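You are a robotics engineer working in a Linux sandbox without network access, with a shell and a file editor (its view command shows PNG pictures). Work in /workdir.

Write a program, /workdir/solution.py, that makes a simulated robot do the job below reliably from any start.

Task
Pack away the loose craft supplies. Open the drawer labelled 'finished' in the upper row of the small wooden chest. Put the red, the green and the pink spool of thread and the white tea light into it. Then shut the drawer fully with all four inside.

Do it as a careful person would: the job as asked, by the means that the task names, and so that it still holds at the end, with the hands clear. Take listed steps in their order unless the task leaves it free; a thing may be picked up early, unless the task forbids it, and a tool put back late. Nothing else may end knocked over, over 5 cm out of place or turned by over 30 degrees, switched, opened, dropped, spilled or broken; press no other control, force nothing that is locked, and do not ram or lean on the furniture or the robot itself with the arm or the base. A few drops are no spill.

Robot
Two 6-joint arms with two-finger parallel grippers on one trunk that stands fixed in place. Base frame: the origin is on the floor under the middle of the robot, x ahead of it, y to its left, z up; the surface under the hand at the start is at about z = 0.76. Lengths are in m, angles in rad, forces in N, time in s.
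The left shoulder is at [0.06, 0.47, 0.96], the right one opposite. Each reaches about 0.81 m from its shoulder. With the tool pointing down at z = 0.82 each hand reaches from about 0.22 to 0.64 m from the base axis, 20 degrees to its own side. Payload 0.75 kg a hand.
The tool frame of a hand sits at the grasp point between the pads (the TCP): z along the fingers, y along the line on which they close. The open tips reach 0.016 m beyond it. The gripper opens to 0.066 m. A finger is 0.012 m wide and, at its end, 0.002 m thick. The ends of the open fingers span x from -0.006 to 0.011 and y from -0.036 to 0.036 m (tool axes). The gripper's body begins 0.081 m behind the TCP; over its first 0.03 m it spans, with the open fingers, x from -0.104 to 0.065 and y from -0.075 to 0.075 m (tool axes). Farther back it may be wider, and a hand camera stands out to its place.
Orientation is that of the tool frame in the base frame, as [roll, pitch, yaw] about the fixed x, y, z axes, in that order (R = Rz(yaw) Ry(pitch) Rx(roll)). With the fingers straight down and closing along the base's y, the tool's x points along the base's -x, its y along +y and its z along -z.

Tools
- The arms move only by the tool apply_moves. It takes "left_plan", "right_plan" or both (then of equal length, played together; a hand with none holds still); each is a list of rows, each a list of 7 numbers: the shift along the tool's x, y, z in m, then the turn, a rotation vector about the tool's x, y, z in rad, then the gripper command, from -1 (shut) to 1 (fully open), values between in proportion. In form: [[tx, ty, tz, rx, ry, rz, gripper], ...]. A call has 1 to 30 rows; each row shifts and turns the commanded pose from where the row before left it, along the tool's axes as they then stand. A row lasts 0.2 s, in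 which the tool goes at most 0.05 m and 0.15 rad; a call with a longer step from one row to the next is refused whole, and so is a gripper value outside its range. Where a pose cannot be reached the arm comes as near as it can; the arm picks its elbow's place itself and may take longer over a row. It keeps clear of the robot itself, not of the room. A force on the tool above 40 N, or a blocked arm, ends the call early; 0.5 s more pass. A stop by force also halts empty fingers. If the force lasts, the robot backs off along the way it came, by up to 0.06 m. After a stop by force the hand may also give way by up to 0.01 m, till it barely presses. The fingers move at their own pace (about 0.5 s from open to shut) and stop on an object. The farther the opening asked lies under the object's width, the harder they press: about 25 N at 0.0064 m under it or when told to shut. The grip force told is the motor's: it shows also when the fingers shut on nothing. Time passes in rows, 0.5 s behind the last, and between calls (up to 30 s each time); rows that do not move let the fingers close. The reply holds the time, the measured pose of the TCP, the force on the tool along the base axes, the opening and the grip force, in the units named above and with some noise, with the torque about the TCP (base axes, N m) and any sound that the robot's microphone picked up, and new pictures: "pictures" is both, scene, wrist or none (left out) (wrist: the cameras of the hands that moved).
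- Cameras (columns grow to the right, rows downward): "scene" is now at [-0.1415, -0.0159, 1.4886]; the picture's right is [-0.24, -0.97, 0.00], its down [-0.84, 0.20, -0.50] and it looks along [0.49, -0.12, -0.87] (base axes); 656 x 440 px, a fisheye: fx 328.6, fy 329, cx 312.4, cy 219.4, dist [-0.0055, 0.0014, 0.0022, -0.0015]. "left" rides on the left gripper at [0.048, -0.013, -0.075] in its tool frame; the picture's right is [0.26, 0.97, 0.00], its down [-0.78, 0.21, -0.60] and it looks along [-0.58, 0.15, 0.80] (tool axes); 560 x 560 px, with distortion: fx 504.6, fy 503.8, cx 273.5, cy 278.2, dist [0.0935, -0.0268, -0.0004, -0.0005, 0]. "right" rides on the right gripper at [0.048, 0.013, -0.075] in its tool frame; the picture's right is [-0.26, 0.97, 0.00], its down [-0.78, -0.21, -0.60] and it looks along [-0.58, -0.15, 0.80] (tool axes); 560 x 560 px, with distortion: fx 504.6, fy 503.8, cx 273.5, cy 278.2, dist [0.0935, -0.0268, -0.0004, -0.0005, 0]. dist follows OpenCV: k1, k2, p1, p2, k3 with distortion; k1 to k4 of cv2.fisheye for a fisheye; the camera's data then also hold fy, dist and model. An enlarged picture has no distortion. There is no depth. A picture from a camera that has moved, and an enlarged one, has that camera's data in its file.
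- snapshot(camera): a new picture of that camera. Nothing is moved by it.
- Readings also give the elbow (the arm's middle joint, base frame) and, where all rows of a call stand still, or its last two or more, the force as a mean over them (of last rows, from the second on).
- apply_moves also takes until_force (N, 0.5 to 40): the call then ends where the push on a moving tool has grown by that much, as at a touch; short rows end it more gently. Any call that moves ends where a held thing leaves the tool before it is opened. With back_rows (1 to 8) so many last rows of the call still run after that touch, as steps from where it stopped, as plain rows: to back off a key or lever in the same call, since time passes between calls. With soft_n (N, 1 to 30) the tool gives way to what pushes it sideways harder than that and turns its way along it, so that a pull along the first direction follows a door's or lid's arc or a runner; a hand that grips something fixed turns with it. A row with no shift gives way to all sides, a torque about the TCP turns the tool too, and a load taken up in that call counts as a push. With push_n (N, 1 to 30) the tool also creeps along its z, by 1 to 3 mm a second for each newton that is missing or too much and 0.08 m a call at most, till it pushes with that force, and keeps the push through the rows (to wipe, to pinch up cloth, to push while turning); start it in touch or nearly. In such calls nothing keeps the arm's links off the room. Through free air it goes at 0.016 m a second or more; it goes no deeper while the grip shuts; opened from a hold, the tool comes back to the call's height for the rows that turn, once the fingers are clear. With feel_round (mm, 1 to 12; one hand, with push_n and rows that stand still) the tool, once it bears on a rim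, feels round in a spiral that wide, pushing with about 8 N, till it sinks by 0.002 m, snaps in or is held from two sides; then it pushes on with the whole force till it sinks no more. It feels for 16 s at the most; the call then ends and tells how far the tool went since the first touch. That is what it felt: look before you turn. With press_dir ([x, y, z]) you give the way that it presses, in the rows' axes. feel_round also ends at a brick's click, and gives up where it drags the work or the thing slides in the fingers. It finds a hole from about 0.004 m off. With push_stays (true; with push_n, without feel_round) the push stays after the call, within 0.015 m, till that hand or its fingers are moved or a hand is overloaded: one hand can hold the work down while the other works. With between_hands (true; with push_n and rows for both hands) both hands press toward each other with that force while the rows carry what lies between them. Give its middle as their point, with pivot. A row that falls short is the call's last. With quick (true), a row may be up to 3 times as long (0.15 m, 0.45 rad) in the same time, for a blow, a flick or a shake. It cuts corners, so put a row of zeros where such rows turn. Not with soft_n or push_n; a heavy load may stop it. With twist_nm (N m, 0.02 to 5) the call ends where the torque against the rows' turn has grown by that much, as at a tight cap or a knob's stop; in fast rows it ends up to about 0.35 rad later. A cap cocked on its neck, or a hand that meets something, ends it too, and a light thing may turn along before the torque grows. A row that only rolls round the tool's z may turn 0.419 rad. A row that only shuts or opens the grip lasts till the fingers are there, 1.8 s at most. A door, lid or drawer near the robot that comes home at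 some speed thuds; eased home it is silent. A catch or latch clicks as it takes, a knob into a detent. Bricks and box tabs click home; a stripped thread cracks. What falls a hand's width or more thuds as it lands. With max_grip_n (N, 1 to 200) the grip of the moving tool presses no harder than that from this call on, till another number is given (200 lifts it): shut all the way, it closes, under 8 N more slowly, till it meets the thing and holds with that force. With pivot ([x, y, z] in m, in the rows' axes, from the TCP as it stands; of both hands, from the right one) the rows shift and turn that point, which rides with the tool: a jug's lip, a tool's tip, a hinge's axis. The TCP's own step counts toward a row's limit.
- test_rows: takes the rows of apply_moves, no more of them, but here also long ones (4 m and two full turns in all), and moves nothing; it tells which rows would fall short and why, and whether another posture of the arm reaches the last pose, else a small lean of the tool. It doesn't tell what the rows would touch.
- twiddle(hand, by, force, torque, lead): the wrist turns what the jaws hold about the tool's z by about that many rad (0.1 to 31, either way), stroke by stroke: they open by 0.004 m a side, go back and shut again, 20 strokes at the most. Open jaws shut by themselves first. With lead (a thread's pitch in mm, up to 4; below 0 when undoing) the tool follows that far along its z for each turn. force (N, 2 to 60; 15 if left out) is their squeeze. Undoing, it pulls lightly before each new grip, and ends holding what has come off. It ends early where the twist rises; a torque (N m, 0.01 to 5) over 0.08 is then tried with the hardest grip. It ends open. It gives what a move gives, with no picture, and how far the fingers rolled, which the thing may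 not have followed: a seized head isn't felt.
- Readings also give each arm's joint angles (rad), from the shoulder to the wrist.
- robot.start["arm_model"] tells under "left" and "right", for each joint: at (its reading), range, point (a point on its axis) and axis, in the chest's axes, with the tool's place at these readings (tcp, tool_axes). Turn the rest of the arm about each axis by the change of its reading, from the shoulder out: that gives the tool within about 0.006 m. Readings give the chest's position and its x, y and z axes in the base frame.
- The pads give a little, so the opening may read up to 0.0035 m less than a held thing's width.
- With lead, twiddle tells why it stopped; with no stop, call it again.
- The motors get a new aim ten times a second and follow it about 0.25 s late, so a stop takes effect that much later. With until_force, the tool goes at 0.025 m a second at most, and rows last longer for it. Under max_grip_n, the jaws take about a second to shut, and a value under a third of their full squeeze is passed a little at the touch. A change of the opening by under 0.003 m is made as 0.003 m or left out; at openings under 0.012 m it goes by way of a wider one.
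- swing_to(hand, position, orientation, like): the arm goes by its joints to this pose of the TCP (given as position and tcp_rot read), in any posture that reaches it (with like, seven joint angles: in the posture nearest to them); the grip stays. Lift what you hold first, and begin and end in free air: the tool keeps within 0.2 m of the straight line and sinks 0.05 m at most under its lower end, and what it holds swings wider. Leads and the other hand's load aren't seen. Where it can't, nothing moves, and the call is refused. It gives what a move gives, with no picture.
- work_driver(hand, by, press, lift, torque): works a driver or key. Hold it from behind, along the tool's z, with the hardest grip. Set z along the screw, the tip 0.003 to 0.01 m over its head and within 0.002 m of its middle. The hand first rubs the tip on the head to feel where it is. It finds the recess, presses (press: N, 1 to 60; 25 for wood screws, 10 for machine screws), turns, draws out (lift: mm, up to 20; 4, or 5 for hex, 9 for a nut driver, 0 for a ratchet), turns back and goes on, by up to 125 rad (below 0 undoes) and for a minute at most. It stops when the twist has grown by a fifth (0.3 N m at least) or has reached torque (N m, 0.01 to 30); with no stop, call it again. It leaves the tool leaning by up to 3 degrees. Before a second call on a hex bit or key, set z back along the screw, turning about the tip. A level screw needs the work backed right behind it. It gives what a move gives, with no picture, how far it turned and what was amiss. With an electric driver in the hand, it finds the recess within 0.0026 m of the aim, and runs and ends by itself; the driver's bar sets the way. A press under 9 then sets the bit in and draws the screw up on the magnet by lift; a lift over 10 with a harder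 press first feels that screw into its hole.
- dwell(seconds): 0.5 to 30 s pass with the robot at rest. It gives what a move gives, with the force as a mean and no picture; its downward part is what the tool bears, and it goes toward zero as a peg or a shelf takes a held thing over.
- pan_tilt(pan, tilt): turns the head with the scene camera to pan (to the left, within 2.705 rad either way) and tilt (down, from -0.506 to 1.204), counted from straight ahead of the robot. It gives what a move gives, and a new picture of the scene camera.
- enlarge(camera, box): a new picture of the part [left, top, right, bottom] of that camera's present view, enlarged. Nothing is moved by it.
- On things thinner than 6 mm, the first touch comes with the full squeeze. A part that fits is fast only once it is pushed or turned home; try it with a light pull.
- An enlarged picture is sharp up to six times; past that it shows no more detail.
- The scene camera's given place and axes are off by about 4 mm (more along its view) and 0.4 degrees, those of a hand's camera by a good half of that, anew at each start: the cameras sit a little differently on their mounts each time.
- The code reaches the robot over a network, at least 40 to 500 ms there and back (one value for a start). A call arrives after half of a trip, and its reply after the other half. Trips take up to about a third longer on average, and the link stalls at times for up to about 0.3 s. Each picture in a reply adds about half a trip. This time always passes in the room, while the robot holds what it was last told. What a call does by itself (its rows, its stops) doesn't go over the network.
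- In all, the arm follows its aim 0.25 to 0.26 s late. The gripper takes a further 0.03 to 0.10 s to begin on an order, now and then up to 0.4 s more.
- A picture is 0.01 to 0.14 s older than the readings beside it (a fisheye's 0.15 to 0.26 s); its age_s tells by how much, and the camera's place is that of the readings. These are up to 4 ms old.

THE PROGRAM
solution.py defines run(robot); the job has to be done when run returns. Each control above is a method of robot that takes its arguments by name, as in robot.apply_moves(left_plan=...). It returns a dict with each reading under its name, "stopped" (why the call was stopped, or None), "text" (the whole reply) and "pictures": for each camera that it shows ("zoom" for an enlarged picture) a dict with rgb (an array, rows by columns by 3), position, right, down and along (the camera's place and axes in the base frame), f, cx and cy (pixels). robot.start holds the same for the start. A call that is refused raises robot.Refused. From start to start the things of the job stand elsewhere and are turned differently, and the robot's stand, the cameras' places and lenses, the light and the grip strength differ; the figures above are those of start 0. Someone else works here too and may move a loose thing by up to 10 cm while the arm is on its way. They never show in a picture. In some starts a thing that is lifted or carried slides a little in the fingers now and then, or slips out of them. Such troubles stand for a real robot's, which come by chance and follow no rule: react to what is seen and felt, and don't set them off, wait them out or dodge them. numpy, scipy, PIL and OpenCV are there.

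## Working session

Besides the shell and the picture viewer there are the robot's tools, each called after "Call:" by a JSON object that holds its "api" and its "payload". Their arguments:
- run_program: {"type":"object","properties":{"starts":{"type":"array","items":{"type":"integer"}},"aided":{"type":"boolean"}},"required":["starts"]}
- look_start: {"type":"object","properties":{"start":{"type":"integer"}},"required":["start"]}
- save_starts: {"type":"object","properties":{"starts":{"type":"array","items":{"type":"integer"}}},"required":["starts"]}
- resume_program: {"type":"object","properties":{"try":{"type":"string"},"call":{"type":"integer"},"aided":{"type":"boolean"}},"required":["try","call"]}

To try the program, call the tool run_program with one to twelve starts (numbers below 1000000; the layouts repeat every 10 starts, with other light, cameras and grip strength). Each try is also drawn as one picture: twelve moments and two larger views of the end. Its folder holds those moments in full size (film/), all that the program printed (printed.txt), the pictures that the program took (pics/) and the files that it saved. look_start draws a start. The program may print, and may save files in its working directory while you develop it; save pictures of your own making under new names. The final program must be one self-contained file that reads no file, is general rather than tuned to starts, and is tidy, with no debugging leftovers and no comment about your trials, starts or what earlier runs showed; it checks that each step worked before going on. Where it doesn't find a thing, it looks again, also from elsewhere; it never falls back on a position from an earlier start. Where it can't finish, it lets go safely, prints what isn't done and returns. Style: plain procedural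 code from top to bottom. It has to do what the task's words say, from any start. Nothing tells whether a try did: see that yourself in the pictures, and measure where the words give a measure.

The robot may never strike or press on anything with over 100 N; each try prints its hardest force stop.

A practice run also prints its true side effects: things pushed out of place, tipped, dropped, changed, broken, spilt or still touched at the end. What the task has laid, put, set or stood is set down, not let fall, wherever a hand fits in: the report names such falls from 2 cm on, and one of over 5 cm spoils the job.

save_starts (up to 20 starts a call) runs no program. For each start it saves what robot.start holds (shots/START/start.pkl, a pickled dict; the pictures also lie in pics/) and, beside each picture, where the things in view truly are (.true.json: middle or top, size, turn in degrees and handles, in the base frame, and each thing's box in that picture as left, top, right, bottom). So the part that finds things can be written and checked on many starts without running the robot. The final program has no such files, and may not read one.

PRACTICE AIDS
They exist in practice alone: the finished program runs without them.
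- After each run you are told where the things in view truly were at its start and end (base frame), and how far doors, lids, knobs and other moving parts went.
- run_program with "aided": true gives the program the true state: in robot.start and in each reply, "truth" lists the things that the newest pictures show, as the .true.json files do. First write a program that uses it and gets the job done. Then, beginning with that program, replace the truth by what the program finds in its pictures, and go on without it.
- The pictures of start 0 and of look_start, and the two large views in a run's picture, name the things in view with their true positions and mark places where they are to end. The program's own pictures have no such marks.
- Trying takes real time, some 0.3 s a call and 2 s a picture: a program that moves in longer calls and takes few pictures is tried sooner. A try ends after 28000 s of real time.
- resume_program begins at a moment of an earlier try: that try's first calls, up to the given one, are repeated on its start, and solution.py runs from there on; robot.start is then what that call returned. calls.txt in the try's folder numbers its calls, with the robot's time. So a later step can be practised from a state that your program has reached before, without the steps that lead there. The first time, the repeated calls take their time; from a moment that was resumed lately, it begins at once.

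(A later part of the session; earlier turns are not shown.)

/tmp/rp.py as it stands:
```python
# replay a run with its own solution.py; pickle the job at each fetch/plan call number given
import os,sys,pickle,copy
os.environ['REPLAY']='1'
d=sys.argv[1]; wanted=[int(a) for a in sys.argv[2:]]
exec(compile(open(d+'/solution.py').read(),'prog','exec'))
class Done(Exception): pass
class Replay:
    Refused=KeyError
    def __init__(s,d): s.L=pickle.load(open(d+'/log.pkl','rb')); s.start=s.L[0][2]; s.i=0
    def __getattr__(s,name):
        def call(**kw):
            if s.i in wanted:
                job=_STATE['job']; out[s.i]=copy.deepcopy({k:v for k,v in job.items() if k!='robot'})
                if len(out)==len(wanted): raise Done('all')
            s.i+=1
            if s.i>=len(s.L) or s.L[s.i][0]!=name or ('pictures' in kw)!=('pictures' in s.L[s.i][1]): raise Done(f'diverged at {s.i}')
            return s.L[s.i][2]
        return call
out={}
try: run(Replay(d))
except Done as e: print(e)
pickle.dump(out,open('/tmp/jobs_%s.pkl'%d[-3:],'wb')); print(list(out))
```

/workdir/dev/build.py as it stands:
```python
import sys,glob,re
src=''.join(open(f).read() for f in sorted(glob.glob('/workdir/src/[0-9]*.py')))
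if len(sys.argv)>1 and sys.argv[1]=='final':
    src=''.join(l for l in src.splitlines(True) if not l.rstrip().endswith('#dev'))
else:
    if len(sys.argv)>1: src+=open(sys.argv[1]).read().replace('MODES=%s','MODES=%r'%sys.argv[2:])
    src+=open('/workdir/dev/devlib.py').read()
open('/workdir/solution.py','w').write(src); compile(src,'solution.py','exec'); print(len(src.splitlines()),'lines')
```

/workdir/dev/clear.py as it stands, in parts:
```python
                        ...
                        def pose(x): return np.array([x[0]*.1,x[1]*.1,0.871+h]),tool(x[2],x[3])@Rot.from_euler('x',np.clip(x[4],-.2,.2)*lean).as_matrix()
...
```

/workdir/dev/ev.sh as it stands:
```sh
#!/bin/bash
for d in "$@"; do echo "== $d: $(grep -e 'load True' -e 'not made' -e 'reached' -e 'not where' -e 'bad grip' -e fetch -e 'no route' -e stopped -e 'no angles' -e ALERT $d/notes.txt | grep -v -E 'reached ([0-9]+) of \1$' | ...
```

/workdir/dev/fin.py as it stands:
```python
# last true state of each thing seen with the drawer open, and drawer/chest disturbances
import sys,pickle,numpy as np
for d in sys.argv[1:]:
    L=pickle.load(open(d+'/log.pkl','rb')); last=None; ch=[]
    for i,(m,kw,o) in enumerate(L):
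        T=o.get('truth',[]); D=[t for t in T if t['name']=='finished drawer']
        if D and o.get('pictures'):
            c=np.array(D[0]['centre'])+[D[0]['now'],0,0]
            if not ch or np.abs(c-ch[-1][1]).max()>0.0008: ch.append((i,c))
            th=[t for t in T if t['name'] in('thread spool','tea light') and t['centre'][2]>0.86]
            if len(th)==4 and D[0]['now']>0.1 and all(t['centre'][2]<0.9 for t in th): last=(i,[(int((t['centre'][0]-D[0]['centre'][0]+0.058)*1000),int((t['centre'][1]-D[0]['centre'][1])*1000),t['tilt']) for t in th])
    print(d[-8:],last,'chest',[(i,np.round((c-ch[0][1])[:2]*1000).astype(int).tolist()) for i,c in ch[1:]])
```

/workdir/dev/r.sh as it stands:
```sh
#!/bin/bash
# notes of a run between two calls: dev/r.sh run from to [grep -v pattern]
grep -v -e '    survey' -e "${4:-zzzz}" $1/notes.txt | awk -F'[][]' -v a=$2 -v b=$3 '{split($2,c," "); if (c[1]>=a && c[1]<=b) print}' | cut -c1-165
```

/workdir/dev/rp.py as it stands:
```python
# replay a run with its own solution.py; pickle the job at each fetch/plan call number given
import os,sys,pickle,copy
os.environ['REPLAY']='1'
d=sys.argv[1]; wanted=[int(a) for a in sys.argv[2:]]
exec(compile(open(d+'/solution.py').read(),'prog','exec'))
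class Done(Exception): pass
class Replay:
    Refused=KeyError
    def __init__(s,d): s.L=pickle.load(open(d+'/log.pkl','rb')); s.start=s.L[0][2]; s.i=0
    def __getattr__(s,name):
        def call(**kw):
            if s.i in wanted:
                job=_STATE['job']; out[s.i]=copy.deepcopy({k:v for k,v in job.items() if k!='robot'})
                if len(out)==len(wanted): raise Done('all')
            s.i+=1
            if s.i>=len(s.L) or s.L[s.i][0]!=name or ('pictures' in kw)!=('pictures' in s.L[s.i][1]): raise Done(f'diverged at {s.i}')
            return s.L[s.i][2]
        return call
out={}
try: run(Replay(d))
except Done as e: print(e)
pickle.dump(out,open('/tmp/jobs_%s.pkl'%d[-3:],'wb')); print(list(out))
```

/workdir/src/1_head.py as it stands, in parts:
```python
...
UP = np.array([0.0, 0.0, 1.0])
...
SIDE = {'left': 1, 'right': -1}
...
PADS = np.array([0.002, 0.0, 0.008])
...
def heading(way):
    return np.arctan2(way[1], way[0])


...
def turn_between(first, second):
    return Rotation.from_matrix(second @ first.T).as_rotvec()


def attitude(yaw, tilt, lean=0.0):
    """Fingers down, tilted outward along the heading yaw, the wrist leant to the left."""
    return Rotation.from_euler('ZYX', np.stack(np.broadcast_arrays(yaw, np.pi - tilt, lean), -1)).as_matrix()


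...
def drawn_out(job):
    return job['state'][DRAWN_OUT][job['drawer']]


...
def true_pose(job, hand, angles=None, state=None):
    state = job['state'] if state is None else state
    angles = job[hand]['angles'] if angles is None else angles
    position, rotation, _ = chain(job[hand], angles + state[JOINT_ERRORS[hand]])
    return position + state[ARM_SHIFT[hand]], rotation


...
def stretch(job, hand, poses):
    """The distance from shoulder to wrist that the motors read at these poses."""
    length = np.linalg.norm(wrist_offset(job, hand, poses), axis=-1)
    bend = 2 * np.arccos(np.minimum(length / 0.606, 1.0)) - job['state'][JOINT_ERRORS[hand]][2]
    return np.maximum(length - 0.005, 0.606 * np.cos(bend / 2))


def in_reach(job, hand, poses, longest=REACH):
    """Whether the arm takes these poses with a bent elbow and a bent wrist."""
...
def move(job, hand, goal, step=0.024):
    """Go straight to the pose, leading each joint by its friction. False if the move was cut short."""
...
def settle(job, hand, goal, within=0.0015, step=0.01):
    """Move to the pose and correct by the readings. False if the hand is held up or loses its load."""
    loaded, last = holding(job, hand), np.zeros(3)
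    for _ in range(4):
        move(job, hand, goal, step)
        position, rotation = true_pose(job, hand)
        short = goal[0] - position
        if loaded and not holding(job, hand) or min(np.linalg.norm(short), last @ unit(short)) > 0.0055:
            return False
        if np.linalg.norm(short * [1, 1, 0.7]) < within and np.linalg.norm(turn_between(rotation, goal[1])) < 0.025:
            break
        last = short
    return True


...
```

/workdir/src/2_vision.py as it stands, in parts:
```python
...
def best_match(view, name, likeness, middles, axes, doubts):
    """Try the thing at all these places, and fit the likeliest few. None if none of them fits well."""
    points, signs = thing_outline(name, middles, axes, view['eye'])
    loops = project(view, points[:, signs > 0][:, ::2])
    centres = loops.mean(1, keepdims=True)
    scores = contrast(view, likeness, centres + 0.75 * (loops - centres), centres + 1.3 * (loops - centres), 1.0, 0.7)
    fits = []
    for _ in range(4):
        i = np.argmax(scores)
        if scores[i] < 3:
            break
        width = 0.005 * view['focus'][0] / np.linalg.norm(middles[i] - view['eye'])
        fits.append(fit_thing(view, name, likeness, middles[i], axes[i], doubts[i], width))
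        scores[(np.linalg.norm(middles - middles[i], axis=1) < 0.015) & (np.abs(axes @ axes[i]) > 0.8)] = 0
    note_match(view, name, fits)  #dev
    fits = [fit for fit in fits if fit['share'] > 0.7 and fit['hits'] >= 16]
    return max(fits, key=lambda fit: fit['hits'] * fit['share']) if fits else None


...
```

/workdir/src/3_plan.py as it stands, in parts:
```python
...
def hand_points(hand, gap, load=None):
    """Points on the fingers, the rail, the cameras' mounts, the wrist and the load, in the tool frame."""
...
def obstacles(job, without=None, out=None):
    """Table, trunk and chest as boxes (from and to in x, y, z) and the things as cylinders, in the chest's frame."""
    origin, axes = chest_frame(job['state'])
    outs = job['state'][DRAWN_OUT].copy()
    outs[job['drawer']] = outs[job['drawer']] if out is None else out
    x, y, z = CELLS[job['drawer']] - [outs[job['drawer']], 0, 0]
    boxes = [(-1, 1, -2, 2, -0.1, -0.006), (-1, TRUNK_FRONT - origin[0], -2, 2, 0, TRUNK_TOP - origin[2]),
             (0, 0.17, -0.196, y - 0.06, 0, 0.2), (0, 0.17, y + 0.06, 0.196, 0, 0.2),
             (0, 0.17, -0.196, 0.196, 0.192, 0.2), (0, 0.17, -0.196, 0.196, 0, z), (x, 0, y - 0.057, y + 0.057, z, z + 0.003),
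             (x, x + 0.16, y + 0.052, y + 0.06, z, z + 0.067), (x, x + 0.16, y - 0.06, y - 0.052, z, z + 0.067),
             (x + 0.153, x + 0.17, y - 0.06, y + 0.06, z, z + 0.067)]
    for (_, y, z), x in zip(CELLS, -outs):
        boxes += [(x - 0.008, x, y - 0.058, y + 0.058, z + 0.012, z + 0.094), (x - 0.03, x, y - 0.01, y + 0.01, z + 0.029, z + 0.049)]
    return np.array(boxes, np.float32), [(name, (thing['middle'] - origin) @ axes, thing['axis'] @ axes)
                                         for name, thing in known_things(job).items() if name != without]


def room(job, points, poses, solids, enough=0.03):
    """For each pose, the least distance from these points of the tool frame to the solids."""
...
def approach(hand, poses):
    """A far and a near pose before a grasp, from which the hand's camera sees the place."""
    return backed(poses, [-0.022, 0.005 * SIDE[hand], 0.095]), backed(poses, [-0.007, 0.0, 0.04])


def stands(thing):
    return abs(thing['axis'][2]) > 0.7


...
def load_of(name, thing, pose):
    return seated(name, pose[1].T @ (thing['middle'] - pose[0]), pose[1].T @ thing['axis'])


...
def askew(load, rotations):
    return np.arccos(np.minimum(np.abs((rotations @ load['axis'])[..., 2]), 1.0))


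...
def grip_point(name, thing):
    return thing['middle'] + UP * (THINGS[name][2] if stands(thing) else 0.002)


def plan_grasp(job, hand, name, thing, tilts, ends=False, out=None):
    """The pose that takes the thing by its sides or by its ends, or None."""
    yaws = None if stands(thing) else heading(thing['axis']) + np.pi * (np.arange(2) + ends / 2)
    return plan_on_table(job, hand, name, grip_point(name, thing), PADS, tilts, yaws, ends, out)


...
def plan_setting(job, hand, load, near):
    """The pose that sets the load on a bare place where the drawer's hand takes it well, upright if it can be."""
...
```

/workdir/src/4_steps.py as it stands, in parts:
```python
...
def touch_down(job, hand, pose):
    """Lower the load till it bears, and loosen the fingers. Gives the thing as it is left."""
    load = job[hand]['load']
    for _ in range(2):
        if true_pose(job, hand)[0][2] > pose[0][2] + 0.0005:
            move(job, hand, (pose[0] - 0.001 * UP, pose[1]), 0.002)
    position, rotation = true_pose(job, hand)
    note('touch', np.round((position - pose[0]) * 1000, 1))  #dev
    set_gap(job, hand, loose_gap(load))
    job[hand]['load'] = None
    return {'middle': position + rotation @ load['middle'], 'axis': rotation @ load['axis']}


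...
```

```bash
cd /workdir; python3 - <<'EOF'
def sub(f,a,b,n=1):
    s=open(f).read(); assert s.count(a)==n,(f,a,s.count(a)); open(f,'w').write(s.replace(a,b))
H,V,P,S='src/1_head.py','src/2_vision.py','src/3_plan.py','src/4_steps.py'
sub(H,'''        if np.linalg.norm(short * [1, 1, 0.7]) < within and np.linalg.norm(turn_between(rotation, goal[1])) < 0.025:
            break
''','''        there = np.linalg.norm(short * [1, 1, 0.7]) < within and np.linalg.norm(turn_between(rotation, goal[1])) < 0.025
        bears = loaded and max(short[2], last[2]) < -0.0028
        if there or bears:
            break
''')
sub(S,'''    load = job[hand]['load']
    for _ in range(2):
        if true_pose(job, hand)[0][2] > pose[0][2] + 0.0005:
            move(job, hand, (pose[0] - 0.001 * UP, pose[1]), 0.002)
    position, rotation = true_pose(job, hand)
''','''    load, before = job[hand]['load'], np.inf
    position, rotation = true_pose(job, hand)
    while 0.0005 < position[2] - pose[0][2] < before - 0.001:
        before = position[2] - pose[0][2]
        move(job, hand, (pose[0] + max(before - 0.004, -0.001) * UP, pose[1]), 0.002)
        position, rotation = true_pose(job, hand)
''')
sub(V,"fits = [fit for fit in fits if fit['share'] > 0.7 and fit['hits'] >= 16]","fits = [fit for fit in fits if fit['share'] + max(fit['filled'] - 0.8, 0) > 0.7 and fit['hits'] >= 16]")
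sub(P,'''"""Table, trunk and chest as boxes (from and to in x, y, z) and the things as cylinders, in the chest's frame."""''','''"""What the hands keep clear of, in the chest's frame.

    The table, the trunk, the workplace beside the chest and the chest's parts are boxes (from and to in x, y, z).
    The things are cylinders.
    """''')
sub(P,'''TRUNK_TOP - origin[2]),
''','''TRUNK_TOP - origin[2]), (-0.047, 1, -2, -0.25, 0, 0.09),
''')
EOF
python3 dev/rp.py runs/021_start353 210 | tail -1;  python3 dev/rp.py runs/021_start358 49 64 | tail -1; cat > /tmp/a1.py <<'EOF'
exec(open('dev/load.py').read())
for r,name in (('353','pink spool'),('358','red spool')):
  for k,job in pickle.load(open(f'/tmp/jobs_{r}.pkl','rb')).items():
    thing=job['things'][name]; job['misses']=0
    print(k,np.round(thing['middle'],3),'yaw',round(np.degrees(heading(thing['axis']))),'out',round(drawn_out(job),3))
    for hand in SIDE:
      for ends in ([False] if stands(thing) else [False,True]):
        for t in [0.9,0.72,0.62,0.45,0.3,0.1,-0.2,-0.55,-0.7]:
            g=plan_grasp(job,hand,name,thing,[t],ends)
            if g:
                load=load_of(name,thing,g); s=plan_setting(job,hand,load,thing['middle'])
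                print('  ',hand,ends,t,'yaw',round(np.degrees(heading(g[1][:,1]))-90),'stretch',round(float(stretch(job,hand,g)),3),'setting',None if s is None else (np.round(s[0],2),round(float(askew(load,s[1])),2)))
EOF
python3 /tmp/a1.py
```

```text
[210]
[49, 64]
210 [0.496 0.245 0.772] yaw 81 out 0.119
49 [ 0.479 -0.179  0.781] yaw 159 out 0.12
   right False 0.9 yaw 0 stretch 0.391 setting (array([ 0.39, -0.13,  0.8 ]), 0.0)
   right False 0.72 yaw 9 stretch 0.394 setting (array([ 0.39, -0.13,  0.8 ]), 0.0)
   right False 0.62 yaw 9 stretch 0.408 setting (array([ 0.39, -0.13,  0.8 ]), 0.0)
   right False 0.45 yaw 9 stretch 0.434 setting (array([ 0.39, -0.13,  0.8 ]), 0.0)
   right False 0.3 yaw 0 stretch 0.465 setting (array([ 0.4 , -0.13,  0.8 ]), 0.0)
   right False 0.1 yaw 0 stretch 0.498 setting (array([ 0.4 , -0.12,  0.8 ]), 0.0)
64 [ 0.488 -0.158  0.773] yaw 126 out 0.12
```

```bash
cd /workdir; cat > /tmp/a7.py <<'EOF'
exec(open('dev/load.py').read())
job=pickle.load(open('/tmp/jobs_353.pkl','rb'))[210]; name='pink spool'; thing=job['things'][name]; hand='left'
S=obstacles(job,name)
for t in (0.9,0.75,0.6,0.45,0.3):
    R=attitude(np.array([heading(thing['axis'])-np.pi/2]),t); poses=grip_point(name,thing)-R@PADS,R
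    for st in [poses,*approach(hand,poses)]:
        r=[room(job,hand_points(hand,0.066),st,(S[0][i:i+1],[]))[0] for i in range(len(S[0]))]
        print(t,in_reach(job,hand,st),np.argmin(r),round(min(r),4),end=' | ')
    print()
print(S[0][[3,4,6,19,20,21,22]])
EOF
python3 /tmp/a7.py
```

```text
0.9 [False] 0 0.0101 | 0.9 [False] 0 0.03 | 0.9 [False] 0 0.0295 | 
0.75 [False] 0 0.01 | 0.75 [ True] 0 0.03 | 0.75 [False] 0 0.03 | 
0.6 [False] 15 0.0059 | 0.6 [ True] 0 0.03 | 0.6 [ True] 0 0.03 | 
0.45 [ True] 4 -0.0061 | 0.45 [ True] 0 0.03 | 0.45 [ True] 15 0.0079 | 
0.3 [ True] 4 -0.0262 | 0.3 [ True] 0 0.03 | 0.3 [ True] 4 -0.0079 | 
[[ 0.      0.17   -0.196  -0.188   0.      0.2   ]
 [ 0.      0.17   -0.068   0.196   0.      0.2   ]
 [ 0.      0.17   -0.196   0.196   0.      0.096 ]
 [-0.0078  0.0002 -0.058   0.058   0.012   0.094 ]
 [-0.0298  0.0002 -0.01    0.01    0.029   0.049 ]
 [-0.0078  0.0002  0.07    0.186   0.012   0.094 ]
 [-0.0298  0.0002  0.118   0.138   0.029   0.049 ]]
```

```bash
cd /workdir; python3 dev/build.py
```

```text
1540 lines
```

Call:
{"api": "run_program", "payload": {"starts": [500,501,502,503,504,505,506,507,508,509,518,521], "aided": true}}

```text
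start 500: the program ran to its end; ended at 400 s after 209 calls; force stops 0; side effects: none; picture: runs/022_start500/film.png
truly, at the start (base frame, m): finished drawer middle [0.612, 0.006, 0.891], slid to 0.0005 (shut 0.0, open 0.12); thread spool middle [0.309, -0.06, 0.781], turned -96.0 degrees; thread spool middle [0.354, -0.112, 0.781], turned -109.0 degrees; thread spool middle [0.374, 0.179, 0.781], turned 6.0 degrees; tea light middle [0.457, 0.264, 0.772], turned -61.0 degrees; circles drawer middle [0.611, 0.134, 0.891], slid to 0.001 (shut 0.0, open 0.12); rings drawer middle [0.61, 0.262, 0.891], slid to 0.0014 (shut 0.0, open 0.12)
truly, at the end (base frame, m): finished drawer middle [0.612, 0.006, 0.891], slid to -0.0 (shut 0.0, open 0.12); rings drawer middle [0.61, 0.262, 0.891], slid to 0.0014 (shut 0.0, open 0.12)
truly, parts that move: finished drawer slides from 0 (shut) to 120 (open) mm: 0.5 at the start, -0 to 120 on the way, -0 at the end; circles drawer slides from 0 (shut) to 120 (open) mm: 1 at the start, 1 to 1 on the way, 1 at the end; rings drawer slides from 0 (shut) to 120 (open) mm: 1.4 at the start, 1.4 to 1.4 on the way, 1.4 at the end; domes drawer slides from 0 (shut) to 120 (open) mm: 0 at the start, 0 to 0 on the way, 0 at the end; caps drawer slides from 0 (shut) to 120 (open) mm: 0.2 at the start, 0.2 to 0.2 on the way, 0.2 at the end; magnets drawer slides from 0 (shut) to 120 (open) mm: 0.1 at the start, 0.1 to 0.1 on the way, 0.1 at the end
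Done: the three spools and the tea light are in the drawer, and it is shut.

start 501: the program ran to its end; ended at 550 s after 314 calls; force stops 0; side effects: none; picture: runs/022_start501/film.png
truly, at the start (base frame, m): finished drawer middle [0.612, 0.056, 0.891], slid to 0.0005 (shut 0.0, open 0.12); thread spool middle [0.472, -0.141, 0.781], turned 49.0 degrees; thread spool middle [0.453, -0.089, 0.781], turned -154.0 degrees; thread spool middle [0.507, 0.234, 0.781], turned 72.0 degrees; tea light middle [0.407, 0.075, 0.772], turned 35.0 degrees; rings drawer middle [0.61, 0.312, 0.891], slid to 0.0014 (shut 0.0, open 0.12)
truly, at the end (base frame, m): finished drawer middle [0.612, 0.056, 0.891], slid to -0.0 (shut 0.0, open 0.12); thread spool middle [0.648, 0.063, 0.893], turned -113.0 degrees; rings drawer middle [0.61, 0.312, 0.891], slid to 0.0014 (shut 0.0, open 0.12)
truly, parts that move: finished drawer slides from 0 (shut) to 120 (open) mm: 0.5 at the start, -0 to 120 on the way, -0 at the end; rings drawer slides from 0 (shut) to 120 (open) mm: 1.4 at the start, 1.4 to 1.4 on the way, 1.4 at the end; circles drawer slides from 0 (shut) to 120 (open) mm: 1 at the start, 1 to 1 on the way, 1 at the end; domes drawer slides from 0 (shut) to 120 (open) mm: 0 at the start, 0 to 0 on the way, 0 at the end; caps drawer slides from 0 (shut) to 120 (open) mm: 0.2 at the start, 0.2 to 0.2 on the way, 0.2 at the end; magnets drawer slides from 0 (shut) to 120 (open) mm: 0.1 at the start, 0.1 to 0.1 on the way, 0.1 at the end
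Done: the three spools and the tea light are in the drawer, and it is shut.

start 502: the program ran to its end; ended at 588 s after 316 calls; force stops 0; side effects: none; picture: runs/022_start502/film.png
truly, at the start (base frame, m): finished drawer middle [0.612, 0.056, 0.891], slid to 0.0005 (shut 0.0, open 0.12); thread spool middle [0.41, -0.063, 0.781], turned 70.0 degrees; thread spool middle [0.4, -0.123, 0.781], turned 76.0 degrees; thread spool middle [0.429, 0.23, 0.781], turned -131.0 degrees; tea light middle [0.389, 0.084, 0.772], turned -12.0 degrees
truly, at the end (base frame, m): finished drawer middle [0.611, 0.057, 0.891], slid to -0.0 (shut 0.0, open 0.12); thread spool middle [0.604, 0.057, 0.893], turned 34.0 degrees; tea light middle [0.633, 0.027, 0.884], turned -22.0 degrees; rings drawer middle [0.61, 0.313, 0.891], slid to 0.0014 (shut 0.0, open 0.12)
truly, parts that move: finished drawer slides from 0 (shut) to 120 (open) mm: 0.5 at the start, -0 to 120 on the way, -0 at the end; rings drawer slides from 0 (shut) to 120 (open) mm: 1.4 at the start, 1.4 to 1.4 on the way, 1.4 at the end; circles drawer slides from 0 (shut) to 120 (open) mm: 1 at the start, 1 to 1 on the way, 1 at the end; domes drawer slides from 0 (shut) to 120 (open) mm: 0 at the start, 0 to 0 on the way, 0 at the end; caps drawer slides from 0 (shut) to 120 (open) mm: 0.2 at the start, 0.2 to 0.2 on the way, 0.2 at the end; magnets drawer slides from 0 (shut) to 120 (open) mm: 0.1 at the start, 0.1 to 0.2 on the way, 0.2 at the end
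Done: the three spools and the tea light are in the drawer, and it is shut.

start 503: the program ran to its end; ended at 649 s after 343 calls; force stops 0; side effects: none; picture: runs/022_start503/film.png
truly, at the start (base frame, m): finished drawer middle [0.612, 0.056, 0.891], slid to 0.0005 (shut 0.0, open 0.12); thread spool middle [0.479, -0.083, 0.781], turned -2.0 degrees; thread spool middle [0.464, -0.006, 0.781], turned 64.0 degrees; thread spool middle [0.288, 0.278, 0.781], turned -18.0 degrees; tea light middle [0.355, 0.135, 0.772], turned -138.0 degrees; circles drawer middle [0.611, 0.184, 0.891], slid to 0.001 (shut 0.0, open 0.12); rings drawer middle [0.61, 0.312, 0.891], slid to 0.0014 (shut 0.0, open 0.12)
truly, at the end (base frame, m): finished drawer middle [0.612, 0.057, 0.891], slid to -0.0 (shut 0.0, open 0.12); thread spool middle [0.599, 0.085, 0.893], turned 57.0 degrees; rings drawer middle [0.61, 0.313, 0.891], slid to 0.0014 (shut 0.0, open 0.12)
truly, parts that move: finished drawer slides from 0 (shut) to 120 (open) mm: 0.5 at the start, -0 to 120 on the way, -0 at the end; circles drawer slides from 0 (shut) to 120 (open) mm: 1 at the start, 1 to 1 on the way, 1 at the end; rings drawer slides from 0 (shut) to 120 (open) mm: 1.4 at the start, 1.4 to 1.4 on the way, 1.4 at the end; domes drawer slides from 0 (shut) to 120 (open) mm: 0 at the start, 0 to 0 on the way, 0 at the end; caps drawer slides from 0 (shut) to 120 (open) mm: 0.2 at the start, 0.2 to 0.2 on the way, 0.2 at the end; magnets drawer slides from 0 (shut) to 120 (open) mm: 0.1 at the start, 0.1 to 0.1 on the way, 0.1 at the end
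Done: the three spools and the tea light are in the drawer, and it is shut.

start 504: the program ran to its end; ended at 351 s after 229 calls; force stops 0; side effects: none; picture: runs/022_start504/film.png
truly, at the start (base frame, m): finished drawer middle [0.612, 0.056, 0.891], slid to 0.0005 (shut 0.0, open 0.12); thread spool middle [0.415, 0.012, 0.781], turned 109.0 degrees; thread spool middle [0.337, -0.133, 0.781], turned -171.0 degrees; thread spool middle [0.391, 0.265, 0.781], turned -79.0 degrees; tea light middle [0.337, 0.243, 0.772], turned 170.0 degrees
truly, at the end (base frame, m): finished drawer middle [0.612, 0.056, 0.891], slid to -0.0 (shut 0.0, open 0.12); thread spool middle [0.648, 0.064, 0.893], turned -100.0 degrees; rings drawer middle [0.61, 0.312, 0.891], slid to 0.0014 (shut 0.0, open 0.12)
truly, parts that move: finished drawer slides from 0 (shut) to 120 (open) mm: 0.5 at the start, -0 to 120 on the way, -0 at the end; rings drawer slides from 0 (shut) to 120 (open) mm: 1.4 at the start, 1.4 to 1.4 on the way, 1.4 at the end; circles drawer slides from 0 (shut) to 120 (open) mm: 1 at the start, 1 to 1 on the way, 1 at the end; domes drawer slides from 0 (shut) to 120 (open) mm: 0 at the start, 0 to 0 on the way, 0 at the end; caps drawer slides from 0 (shut) to 120 (open) mm: 0.2 at the start, 0.2 to 0.2 on the way, 0.2 at the end; magnets drawer slides from 0 (shut) to 120 (open) mm: 0.1 at the start, 0.1 to 0.1 on the way, 0.1 at the end
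Done: the three spools and the tea light are in the drawer, and it is shut.

start 505: the program ran to its end; ended at 363 s after 225 calls; force stops 0; side effects: none; picture: runs/022_start505/film.png
truly, at the start (base frame, m): finished drawer middle [0.612, 0.056, 0.891], slid to 0.0005 (shut 0.0, open 0.12); thread spool middle [0.4, -0.056, 0.781], turned -47.0 degrees; thread spool middle [0.322, -0.132, 0.781], turned 141.0 degrees; thread spool middle [0.302, 0.185, 0.781], turned -115.0 degrees; tea light middle [0.379, 0.174, 0.772], turned -87.0 degrees; circles drawer middle [0.611, 0.184, 0.891], slid to 0.001 (shut 0.0, open 0.12)
truly, at the end (base frame, m): finished drawer middle [0.612, 0.056, 0.891], slid to -0.0 (shut 0.0, open 0.12); thread spool middle [0.648, 0.062, 0.893], turned -176.0 degrees; rings drawer middle [0.61, 0.312, 0.891], slid to 0.0014 (shut 0.0, open 0.12)
truly, parts that move: finished drawer slides from 0 (shut) to 120 (open) mm: 0.5 at the start, -0 to 120 on the way, -0 at the end; circles drawer slides from 0 (shut) to 120 (open) mm: 1 at the start, 1 to 1 on the way, 1 at the end; rings drawer slides from 0 (shut) to 120 (open) mm: 1.4 at the start, 1.4 to 1.4 on the way, 1.4 at the end; domes drawer slides from 0 (shut) to 120 (open) mm: 0 at the start, 0 to 0 on the way, 0 at the end; caps drawer slides from 0 (shut) to 120 (open) mm: 0.2 at the start, 0.2 to 0.2 on the way, 0.2 at the end; magnets drawer slides from 0 (shut) to 120 (open) mm: 0.1 at the start, 0.1 to 0.1 on the way, 0.1 at the end
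Done: the three spools and the tea light are in the drawer, and it is shut.

start 506: the program ran to its end; ended at 411 s after 240 calls; force stops 0; side effects: none; picture: runs/022_start506/film.png
truly, at the start (base frame, m): finished drawer middle [0.612, 0.106, 0.891], slid to 0.0005 (shut 0.0, open 0.12); thread spool middle [0.387, -0.121, 0.781], turned -133.0 degrees; thread spool middle [0.358, 0.094, 0.781], turned 15.0 degrees; thread spool middle [0.449, 0.416, 0.781], turned 76.0 degrees; tea light middle [0.496, 0.262, 0.772], turned -65.0 degrees; circles drawer middle [0.611, 0.234, 0.891], slid to 0.001 (shut 0.0, open 0.12)
truly, at the end (base frame, m): finished drawer middle [0.612, 0.106, 0.891], slid to -0.0 (shut 0.0, open 0.12); rings drawer middle [0.61, 0.362, 0.891], slid to 0.0014 (shut 0.0, open 0.12); circles drawer middle [0.611, 0.234, 0.891], slid to 0.001 (shut 0.0, open 0.12)
truly, parts that move: finished drawer slides from 0 (shut) to 120 (open) mm: 0.5 at the start, -0 to 120 on the way, -0 at the end; circles drawer slides from 0 (shut) to 120 (open) mm: 1 at the start, 1 to 1 on the way, 1 at the end; rings drawer slides from 0 (shut) to 120 (open) mm: 1.4 at the start, 1.4 to 1.4 on the way, 1.4 at the end; domes drawer slides from 0 (shut) to 120 (open) mm: 0 at the start, 0 to 0 on the way, 0 at the end; caps drawer slides from 0 (shut) to 120 (open) mm: 0.2 at the start, 0.2 to 0.2 on the way, 0.2 at the end; magnets drawer slides from 0 (shut) to 120 (open) mm: 0.1 at the start, 0.1 to 0.1 on the way, 0.1 at the end
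Done: the three spools and the tea light are in the drawer, and it is shut.

start 507: the program ran to its end; ended at 406 s after 243 calls; force stops 0; side effects: none; picture: runs/022_start507/film.png
truly, at the start (base frame, m): finished drawer middle [0.612, 0.056, 0.891], slid to 0.0005 (shut 0.0, open 0.12); thread spool middle [0.368, -0.184, 0.781], turned -145.0 degrees; thread spool middle [0.366, -0.005, 0.781], turned 149.0 degrees; thread spool middle [0.415, 0.344, 0.781], turned -60.0 degrees; tea light middle [0.457, 0.1, 0.772], turned -164.0 degrees
truly, at the end (base frame, m): finished drawer middle [0.612, 0.056, 0.891], slid to -0.0 (shut 0.0, open 0.12); thread spool middle [0.644, 0.065, 0.893], turned -174.0 degrees; rings drawer middle [0.61, 0.312, 0.891], slid to 0.0014 (shut 0.0, open 0.12)
truly, parts that move: finished drawer slides from 0 (shut) to 120 (open) mm: 0.5 at the start, -0 to 120 on the way, -0 at the end; rings drawer slides from 0 (shut) to 120 (open) mm: 1.4 at the start, 1.4 to 1.4 on the way, 1.4 at the end; circles drawer slides from 0 (shut) to 120 (open) mm: 1 at the start, 1 to 1 on the way, 1 at the end; domes drawer slides from 0 (shut) to 120 (open) mm: 0 at the start, 0 to 0 on the way, 0 at the end; caps drawer slides from 0 (shut) to 120 (open) mm: 0.2 at the start, 0.2 to 0.2 on the way, 0.2 at the end; magnets drawer slides from 0 (shut) to 120 (open) mm: 0.1 at the start, 0.1 to 0.1 on the way, 0.1 at the end
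Done: the three spools and the tea light are in the drawer, and it is shut.

start 508: the program ran to its end; ended at 570 s after 277 calls; force stops 0; side effects: none; picture: runs/022_start508/film.png
truly, at the start (base frame, m): finished drawer middle [0.612, 0.056, 0.891], slid to 0.0005 (shut 0.0, open 0.12); thread spool middle [0.479, -0.176, 0.781], turned 81.0 degrees; thread spool middle [0.3, -0.235, 0.781], turned -117.0 degrees; thread spool middle [0.364, 0.372, 0.781], turned -110.0 degrees; tea light middle [0.425, 0.195, 0.772], turned -78.0 degrees
truly, at the end (base frame, m): finished drawer middle [0.612, 0.056, 0.891], slid to -0.0 (shut 0.0, open 0.12); thread spool middle [0.649, 0.063, 0.893], turned -23.0 degrees; thread spool middle [0.636, 0.025, 0.893], turned -145.0 degrees; rings drawer middle [0.61, 0.312, 0.891], slid to 0.0014 (shut 0.0, open 0.12)
truly, parts that move: finished drawer slides from 0 (shut) to 120 (open) mm: 0.5 at the start, -0 to 120 on the way, -0 at the end; rings drawer slides from 0 (shut) to 120 (open) mm: 1.4 at the start, 1.4 to 1.4 on the way, 1.4 at the end; circles drawer slides from 0 (shut) to 120 (open) mm: 1 at the start, 1 to 1 on the way, 1 at the end; domes drawer slides from 0 (shut) to 120 (open) mm: 0 at the start, 0 to 0 on the way, 0 at the end; magnets drawer slides from 0 (shut) to 120 (open) mm: 0.1 at the start, 0.1 to 0.1 on the way, 0.1 at the end; caps drawer slides from 0 (shut) to 120 (open) mm: 0.2 at the start, 0.2 to 0.2 on the way, 0.2 at the end
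Done: the three spools and the tea light are in the drawer, and it is shut.

start 509: the program ran to its end; ended at 394 s after 246 calls; force stops 0; side effects: none; picture: runs/022_start509/film.png
truly, at the start (base frame, m): finished drawer middle [0.612, 0.006, 0.891], slid to 0.0005 (shut 0.0, open 0.12); thread spool middle [0.315, -0.08, 0.781], turned -91.0 degrees; thread spool middle [0.366, -0.266, 0.781], turned 40.0 degrees; thread spool middle [0.322, 0.24, 0.781], turned 158.0 degrees; tea light middle [0.356, 0.005, 0.772], turned 70.0 degrees
truly, at the end (base frame, m): finished drawer middle [0.612, 0.006, 0.891], slid to -0.0 (shut 0.0, open 0.12); rings drawer middle [0.61, 0.262, 0.891], slid to 0.0014 (shut 0.0, open 0.12)
truly, parts that move: finished drawer slides from 0 (shut) to 120 (open) mm: 0.5 at the start, -0 to 120 on the way, -0 at the end; rings drawer slides from 0 (shut) to 120 (open) mm: 1.4 at the start, 1.4 to 1.4 on the way, 1.4 at the end; circles drawer slides from 0 (shut) to 120 (open) mm: 1 at the start, 1 to 1 on the way, 1 at the end; domes drawer slides from 0 (shut) to 120 (open) mm: 0 at the start, 0 to 0 on the way, 0 at the end; caps drawer slides from 0 (shut) to 120 (open) mm: 0.2 at the start, 0.2 to 0.2 on the way, 0.2 at the end; magnets drawer slides from 0 (shut) to 120 (open) mm: 0.1 at the start, 0.1 to 0.1 on the way, 0.1 at the end
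Done: the three spools and the tea light are in the drawer, and it is shut.

start 518: the program ran to its end; ended at 450 s after 260 calls; force stops 0; side effects: none; picture: runs/022_start518/film.png
truly, at the start (base frame, m): finished drawer middle [0.612, 0.056, 0.891], slid to 0.0005 (shut 0.0, open 0.12); thread spool middle [0.479, -0.176, 0.781], turned 81.0 degrees; thread spool middle [0.3, -0.235, 0.781], turned -117.0 degrees; thread spool middle [0.364, 0.372, 0.781], turned -110.0 degrees; tea light middle [0.425, 0.195, 0.772], turned -78.0 degrees
truly, at the end (base frame, m): finished drawer middle [0.613, 0.056, 0.891], slid to -0.0 (shut 0.0, open 0.12); thread spool middle [0.649, 0.065, 0.893], turned -27.0 degrees; rings drawer middle [0.61, 0.312, 0.891], slid to 0.0015 (shut 0.0, open 0.12)
truly, parts that move: finished drawer slides from 0 (shut) to 120 (open) mm: 0.5 at the start, -0 to 120 on the way, -0 at the end; rings drawer slides from 0 (shut) to 120 (open) mm: 1.4 at the start, 1.4 to 1.5 on the way, 1.5 at the end; circles drawer slides from 0 (shut) to 120 (open) mm: 1 at the start, 1 to 1 on the way, 1 at the end; domes drawer slides from 0 (shut) to 120 (open) mm: 0 at the start, 0 to 0 on the way, 0 at the end; caps drawer slides from 0 (shut) to 120 (open) mm: 0.2 at the start, 0.2 to 0.2 on the way, 0.2 at the end; magnets drawer slides from 0 (shut) to 120 (open) mm: 0.1 at the start, 0.1 to 0.1 on the way, 0.1 at the end
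Done: the three spools and the tea light are in the drawer, and it is shut.

start 521: the program ran to its end; ended at 754 s after 360 calls; force stops 0; side effects: none; picture: runs/022_start521/film.png
truly, at the start (base frame, m): finished drawer middle [0.612, 0.056, 0.891], slid to 0.0005 (shut 0.0, open 0.12); thread spool middle [0.472, -0.141, 0.781], turned 49.0 degrees; thread spool middle [0.453, -0.089, 0.781], turned -154.0 degrees; thread spool middle [0.507, 0.234, 0.781], turned 72.0 degrees; tea light middle [0.407, 0.075, 0.772], turned 35.0 degrees; circles drawer middle [0.611, 0.184, 0.891], slid to 0.001 (shut 0.0, open 0.12)
truly, at the end (base frame, m): finished drawer middle [0.611, 0.057, 0.891], slid to -0.0 (shut 0.0, open 0.12); thread spool middle [0.65, 0.062, 0.893], turned -116.0 degrees; rings drawer middle [0.61, 0.313, 0.891], slid to 0.0014 (shut 0.0, open 0.12)
truly, parts that move: finished drawer slides from 0 (shut) to 120 (open) mm: 0.5 at the start, -0 to 120 on the way, -0 at the end; circles drawer slides from 0 (shut) to 120 (open) mm: 1 at the start, 1 to 1 on the way, 1 at the end; rings drawer slides from 0 (shut) to 120 (open) mm: 1.4 at the start, 1.4 to 1.4 on the way, 1.4 at the end; domes drawer slides from 0 (shut) to 120 (open) mm: 0 at the start, 0 to 0 on the way, 0 at the end; caps drawer slides from 0 (shut) to 120 (open) mm: 0.2 at the start, 0.2 to 0.2 on the way, 0.2 at the end; magnets drawer slides from 0 (shut) to 120 (open) mm: 0.1 at the start, 0.1 to 0.2 on the way, 0.2 at the end
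Done: the three spools and the tea light are in the drawer, and it is shut.
```

```bash
cd /workdir; mkdir -p keep/src_v5; cp src/*.py keep/src_v5/; dev/ev.sh runs/022_* | sed 's/[0-9]*:load not made out;/n;/g; s/fetch \([a-z]*\) [a-z ]* \(left\|right\) \[[^]]*\]/F-\1-\2/g'; python3 dev/fin.py runs/022_* | cut -c1-220
```

```text
== runs/022_start500: 49:load True [13.9 -0.  15.6] [-1.8  0.3 -1.6] swing -0.05 33 1.0 0.0246;n;
== runs/022_start501: 46:F-red-right;108:F-green-right;164:F-pink-left;225:F-white-left;255:not where expected white tea light 1 None;n;
== runs/022_start502: 47:not where expected red spool 1 None;134:F-white-left;164:load True [ 6.3 -0.  16. ] [-2.8  0.3 -3.6] swing -0.02 30 1.0 0.0371;214:F-red-left;
== runs/022_start503: 21:F-green-left;71:F-red-right;240:reached 3 of 7;n;275:load True [ 8.3 -0.  15.3] [-2.5  0.  -0.3] swing -0.01 29 0.94 0.0371;275:reached 3 of 5;
== runs/022_start504: 169:not where expected white tea light 1 None;n;
== runs/022_start505: 89:not where expected green spool 1 None;
== runs/022_start506: 51:load True [12.3 -0.  13.8] [-2.  -0.  -1.1] swing -0.05 31 1.0 0.0242;161:F-white-left;
== runs/022_start507: 21:F-white-left;
== runs/022_start508: 47:F-red-right;115:F-green-right;120:not where expected green spool 1 None;125:F-green-right;
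== runs/022_start509: 93:F-green-right;
== runs/022_start518: 48:F-red-right;112:F-green-right;218:load True [ 6.1  0.  13.9] [-1.6  0.2 -2.5] swing -0.03 31 1.0 0.0371;n;
== runs/022_start521: 51:F-red-right;89:load True [12.8 -0.  16.6] [-0.8  0.4 -4.1] swing -0.06 27 0.87 0.0248;89:reached 0 of 10;120:F-green-right;161:reached 2 of 7;216:F-pink-left;280:F-white-left;
start500 (200, [(123, -2, 0), (92, 9, 0), (80, -32, 0), (51, -2, 0)]) chest [(73, [-1, 0])]
start501 (305, [(127, -5, 0), (94, 6, 0), (82, -32, 0), (53, -1, 0)]) chest []
start502 (306, [(51, 0, 0), (124, -4, 0), (93, 10, 0), (80, -29, 0)]) chest [(255, [-1, 1])]
start503 (331, [(126, -5, 0), (44, 28, 0), (81, -35, 0), (83, 11, 0)]) chest [(59, [0, 1])]
start504 (220, [(124, -6, 0), (93, 8, 0), (82, -30, 0), (48, -1, 0)]) chest []
start505 (215, [(128, -4, 0), (94, 4, 0), (83, -33, 0), (52, 1, 0)]) chest []
start506 (230, [(127, -6, 0), (95, 8, 0), (82, -34, 0), (49, -4, 0)]) chest []
start507 (231, [(128, -5, 0), (90, 9, 0), (83, -29, 0), (53, -3, 0)]) chest []
start508 (268, [(127, -5, 0), (95, 6, 0), (81, -31, 0), (52, -2, 0)]) chest []
start509 (236, [(126, -4, 0), (92, 4, 0), (87, -33, 0), (52, -7, 0)]) chest []
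start518 (251, [(125, -6, 0), (94, 9, 0), (82, -32, 0), (53, -4, 0)]) chest []
start521 (351, [(128, -6, 0), (97, 4, 0), (82, -31, 0), (55, -3, 0)]) chest [(39, [-1, 1])]
```

```bash
cd /workdir; dev/r.sh runs/022_start503 228 250 'front\|match' | head -40;  echo; dev/r.sh runs/022_start503 262 280 'front\|match' | head -40
```

```text
[228 t=428]   truth load white err [-0.9  1.8  0.5] [ 2.  -0.4 -0.5] tilt 0 true 0
[228 t=428] load False [ 2.7  0.  15.7] [-0.6 -0.5  1. ] swing 0.02 31 1.0 0.0371
[228 t=428]   way white [ 0.047  0.022  0.    -1.583  0.138  0.09 ] [ 0.05  0.02  0.07 -1.56  0.18 -0.01] [17 16  8  5  3  3  2]
[229 t=431]    move l [0.333 0.108 0.898] err [ 0.6  1.2 -0.5] rot 0.5 F 9 gap 0.0371 q5 1.114
[230 t=433]    move l [0.369 0.1   0.981] err [-0.7  0.   2.5] rot 0.7 F 25 gap 0.0371 q5 1.775
[231 t=435]    move l [0.429 0.089 1.007] err [ 0.5  0.1 -2.1] rot 0.6 F 24 gap 0.0371 q5 1.199
[232 t=437]    move l [0.478 0.097 0.994] err [-0.2  0.3  0.6] rot 0.1 F 27 gap 0.0371 q5 1.428
[233 t=439]    move l [0.481 0.076 0.971] err [ 0.9 -0.3  1.9] rot 0.4 F 32 gap 0.0371 q5 1.559
[234 t=440]    move l [0.481 0.076 0.971] err [ 0.3 -1.   0. ] rot 0.5 F 36 gap 0.0371 q5 1.548
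[235 t=441]   truth load white err [-3.1  0.1  2.2] [-0.3 -3.  -2.2] tilt 11 true 10
[235 t=441] load False [ 2.7  0.  15.7] [-0.1 -0.2  0.3] swing 0.02 27 0.87 0.0371
[236 t=443]    move l [0.481 0.076 0.959] err [-0.8 -0.6 -3.1] rot 0.3 F 10 gap 0.0371 q5 1.532
[237 t=444]    move l [0.481 0.079 0.946] err [0.2 1.6 3.2] rot 0.4 F 33 gap 0.0371 q5 1.581
[238 t=445]    move l [0.481 0.079 0.946] err [-0.4 -1.5 -1.2] rot 0.1 F 5 gap 0.0371 q5 1.569
[239 t=446]    move l [0.481 0.078 0.934] err [-0.1 -0.5  6.7] rot 0.7 F 33 gap 0.0371 q5 1.518
[240 t=447]    move l [0.481 0.078 0.934] err [-0.1 -2.   5.2] rot 0.8 F 26 gap 0.0374 q5 1.52
[240 t=447] reached 3 of 7
[241 t=449]    move l [0.481 0.079 0.946] err [-0.1  0.6 -7.2] rot 0.9 F 28 gap 0.0371 q5 1.58
[242 t=450]    move l [0.481 0.076 0.959] err [ 0.8  1.6 -4.4] rot 0.5 F 31 gap 0.0371 q5 1.532
[243 t=452]    move l [0.481 0.076 0.971] err [-0.6  1.2  2. ] rot 0.4 F 8 gap 0.0371 q5 1.552
[244 t=455]    move l [0.475 0.161 0.984] err [ 0.8 -0.6 -0.2] rot 0.3 F 29 gap 0.0371 q5 1.709
[245 t=458]    move l [0.387 0.226 0.837] err [ 0.2  0.7 -3.3] rot 0.3 F 17 gap 0.0371 q5 0.846
[246 t=459]    move l [0.399 0.204 0.809] err [-1.9  1.5  1.5] rot 0.3 F 15 gap 0.0371 q5 0.897
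[247 t=460]   truth load white err [-1.5  0.8 -0.9] [ 1.7 -0.1  0.9] tilt 0 true 7
[247 t=460] load not made out
[248 t=463]    move l [0.399 0.204 0.787] err [-0.2 -1.3 -0.2] rot 0.2 F 6 gap 0.0371 q5 0.841
[249 t=464]    move l [0.399 0.204 0.783] err [ 0.4 -1.4  1. ] rot 0.5 F 9 gap 0.0371 q5 0.822
[249 t=464] touch [ 0.4 -1.4 -0. ]

[262 t=492]    move l [0.398 0.205 0.784] err [0.9 0.8 0. ] rot 0.3 F 12 gap 0.0623 q5 0.234
[263 t=493]   truth sight white err [-0.4  1.1 -2. ]  tilt 1 true 0
[265 t=498]    move l [0.397 0.208 0.813] err [-1.4  1.4 -1.5] rot 0.8 F 15 gap 0.0371 q5 0.316
[266 t=499]   truth load white err [-1.6  1.6 -2.3] [ 3.  -0.1  1.2] tilt 0 true 1
[266 t=499] load False [ 8.3 -0.  15.3] [-1.9  0.  -0.9] swing -0.01 30 1.0 0.0371
[266 t=499]   way white [ 0.063 -0.004  0.018 -0.403  0.403 -0.02 ] [ 0.06  0.    0.08 -0.46  0.32 -0.15] [18 17 15  6  1  1]
[266 t=499]   way white [ 0.062 -0.004  0.021 -0.368  0.353  0.086] [ 0.06  0.    0.07 -0.44  0.26  0.02] [17 16  8  1  1]
[266 t=499]   way white [ 0.062 -0.004  0.018 -0.372  0.378  0.07 ] [ 0.04 -0.02  0.08 -0.36  0.25  0.09] [18 17 15  9  3  1]
[266 t=499]   way white [ 0.079  0.011  0.021 -0.002  0.382  0.049] [ 0.08  0.01  0.07 -0.04  0.29  0.12] [17 16 13  8  3]
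[267 t=504]    move l [0.479 0.155 0.966] err [-1.5  1.9  2.9] rot 0.5 F 19 gap 0.0371 q5 1.042
[268 t=505]    move l [0.501 0.096 0.991] err [-0.4  0.1 -0.5] rot 0.3 F 26 gap 0.0371 q5 1.26
[269 t=507]    move l [0.523 0.069 0.969] err [ 1.9 -0.8  2.6] rot 0.3 F 32 gap 0.0371 q5 1.382
[270 t=508]    move l [0.523 0.069 0.969] err [ 0.5 -0.1 -0.4] rot 0.4 F 36 gap 0.0371 q5 1.368
[271 t=509]   truth load white err [-6.2 -1.3 -1.5] [ 6.3 -1.5 -0.2] tilt 9 true 9
[271 t=509] load False [ 8.3 -0.  15.3] [-1.8 -0.2 -1.1] swing -0.01 30 0.97 0.0371
[272 t=510]    move l [0.527 0.069 0.957] err [ 0.6 -0.9 -0.8] rot 0.3 F 33 gap 0.0371 q5 1.37
[273 t=512]    move l [0.527 0.069 0.945] err [-0.7 -0.8  0.4] rot 0.2 F 9 gap 0.0371 q5 1.361
[274 t=513]    move l [0.523 0.069 0.932] err [0.2 0.4 1.9] rot 0.2 F 34 gap 0.0371 q5 1.293
[275 t=514]   truth load white err [-4.2 -0.9 -1.2] [ 4.3 -0.7 -0.2] tilt 6 true 6
[275 t=514] load True [ 8.3 -0.  15.3] [-2.5  0.  -0.3] swing -0.01 29 0.94 0.0371
[275 t=514] reached 3 of 5
[276 t=516]    move l [0.527 0.069 0.945] err [-1.6 -0.  -2.4] rot 0.6 F 33 gap 0.0371 q5 1.367
[277 t=518]    move l [0.527 0.069 0.957] err [1.8 1.7 0.5] rot 0.4 F 9 gap 0.0371 q5 1.368
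[278 t=519]    move l [0.523 0.069 0.969] err [-0.6 -0.2 -1.2] rot 0.1 F 32 gap 0.0371 q5 1.367
[279 t=522]    move l [0.493 0.143 0.991] err [ 0.4 -0.5 -1.4] rot 0.4 F 22 gap 0.0371 q5 1.086
[280 t=525]    move l [0.378 0.184 0.907] err [ 0.8 -0.6 -0.4] rot 0.4 F 16 gap 0.0371 q5 0.805
```

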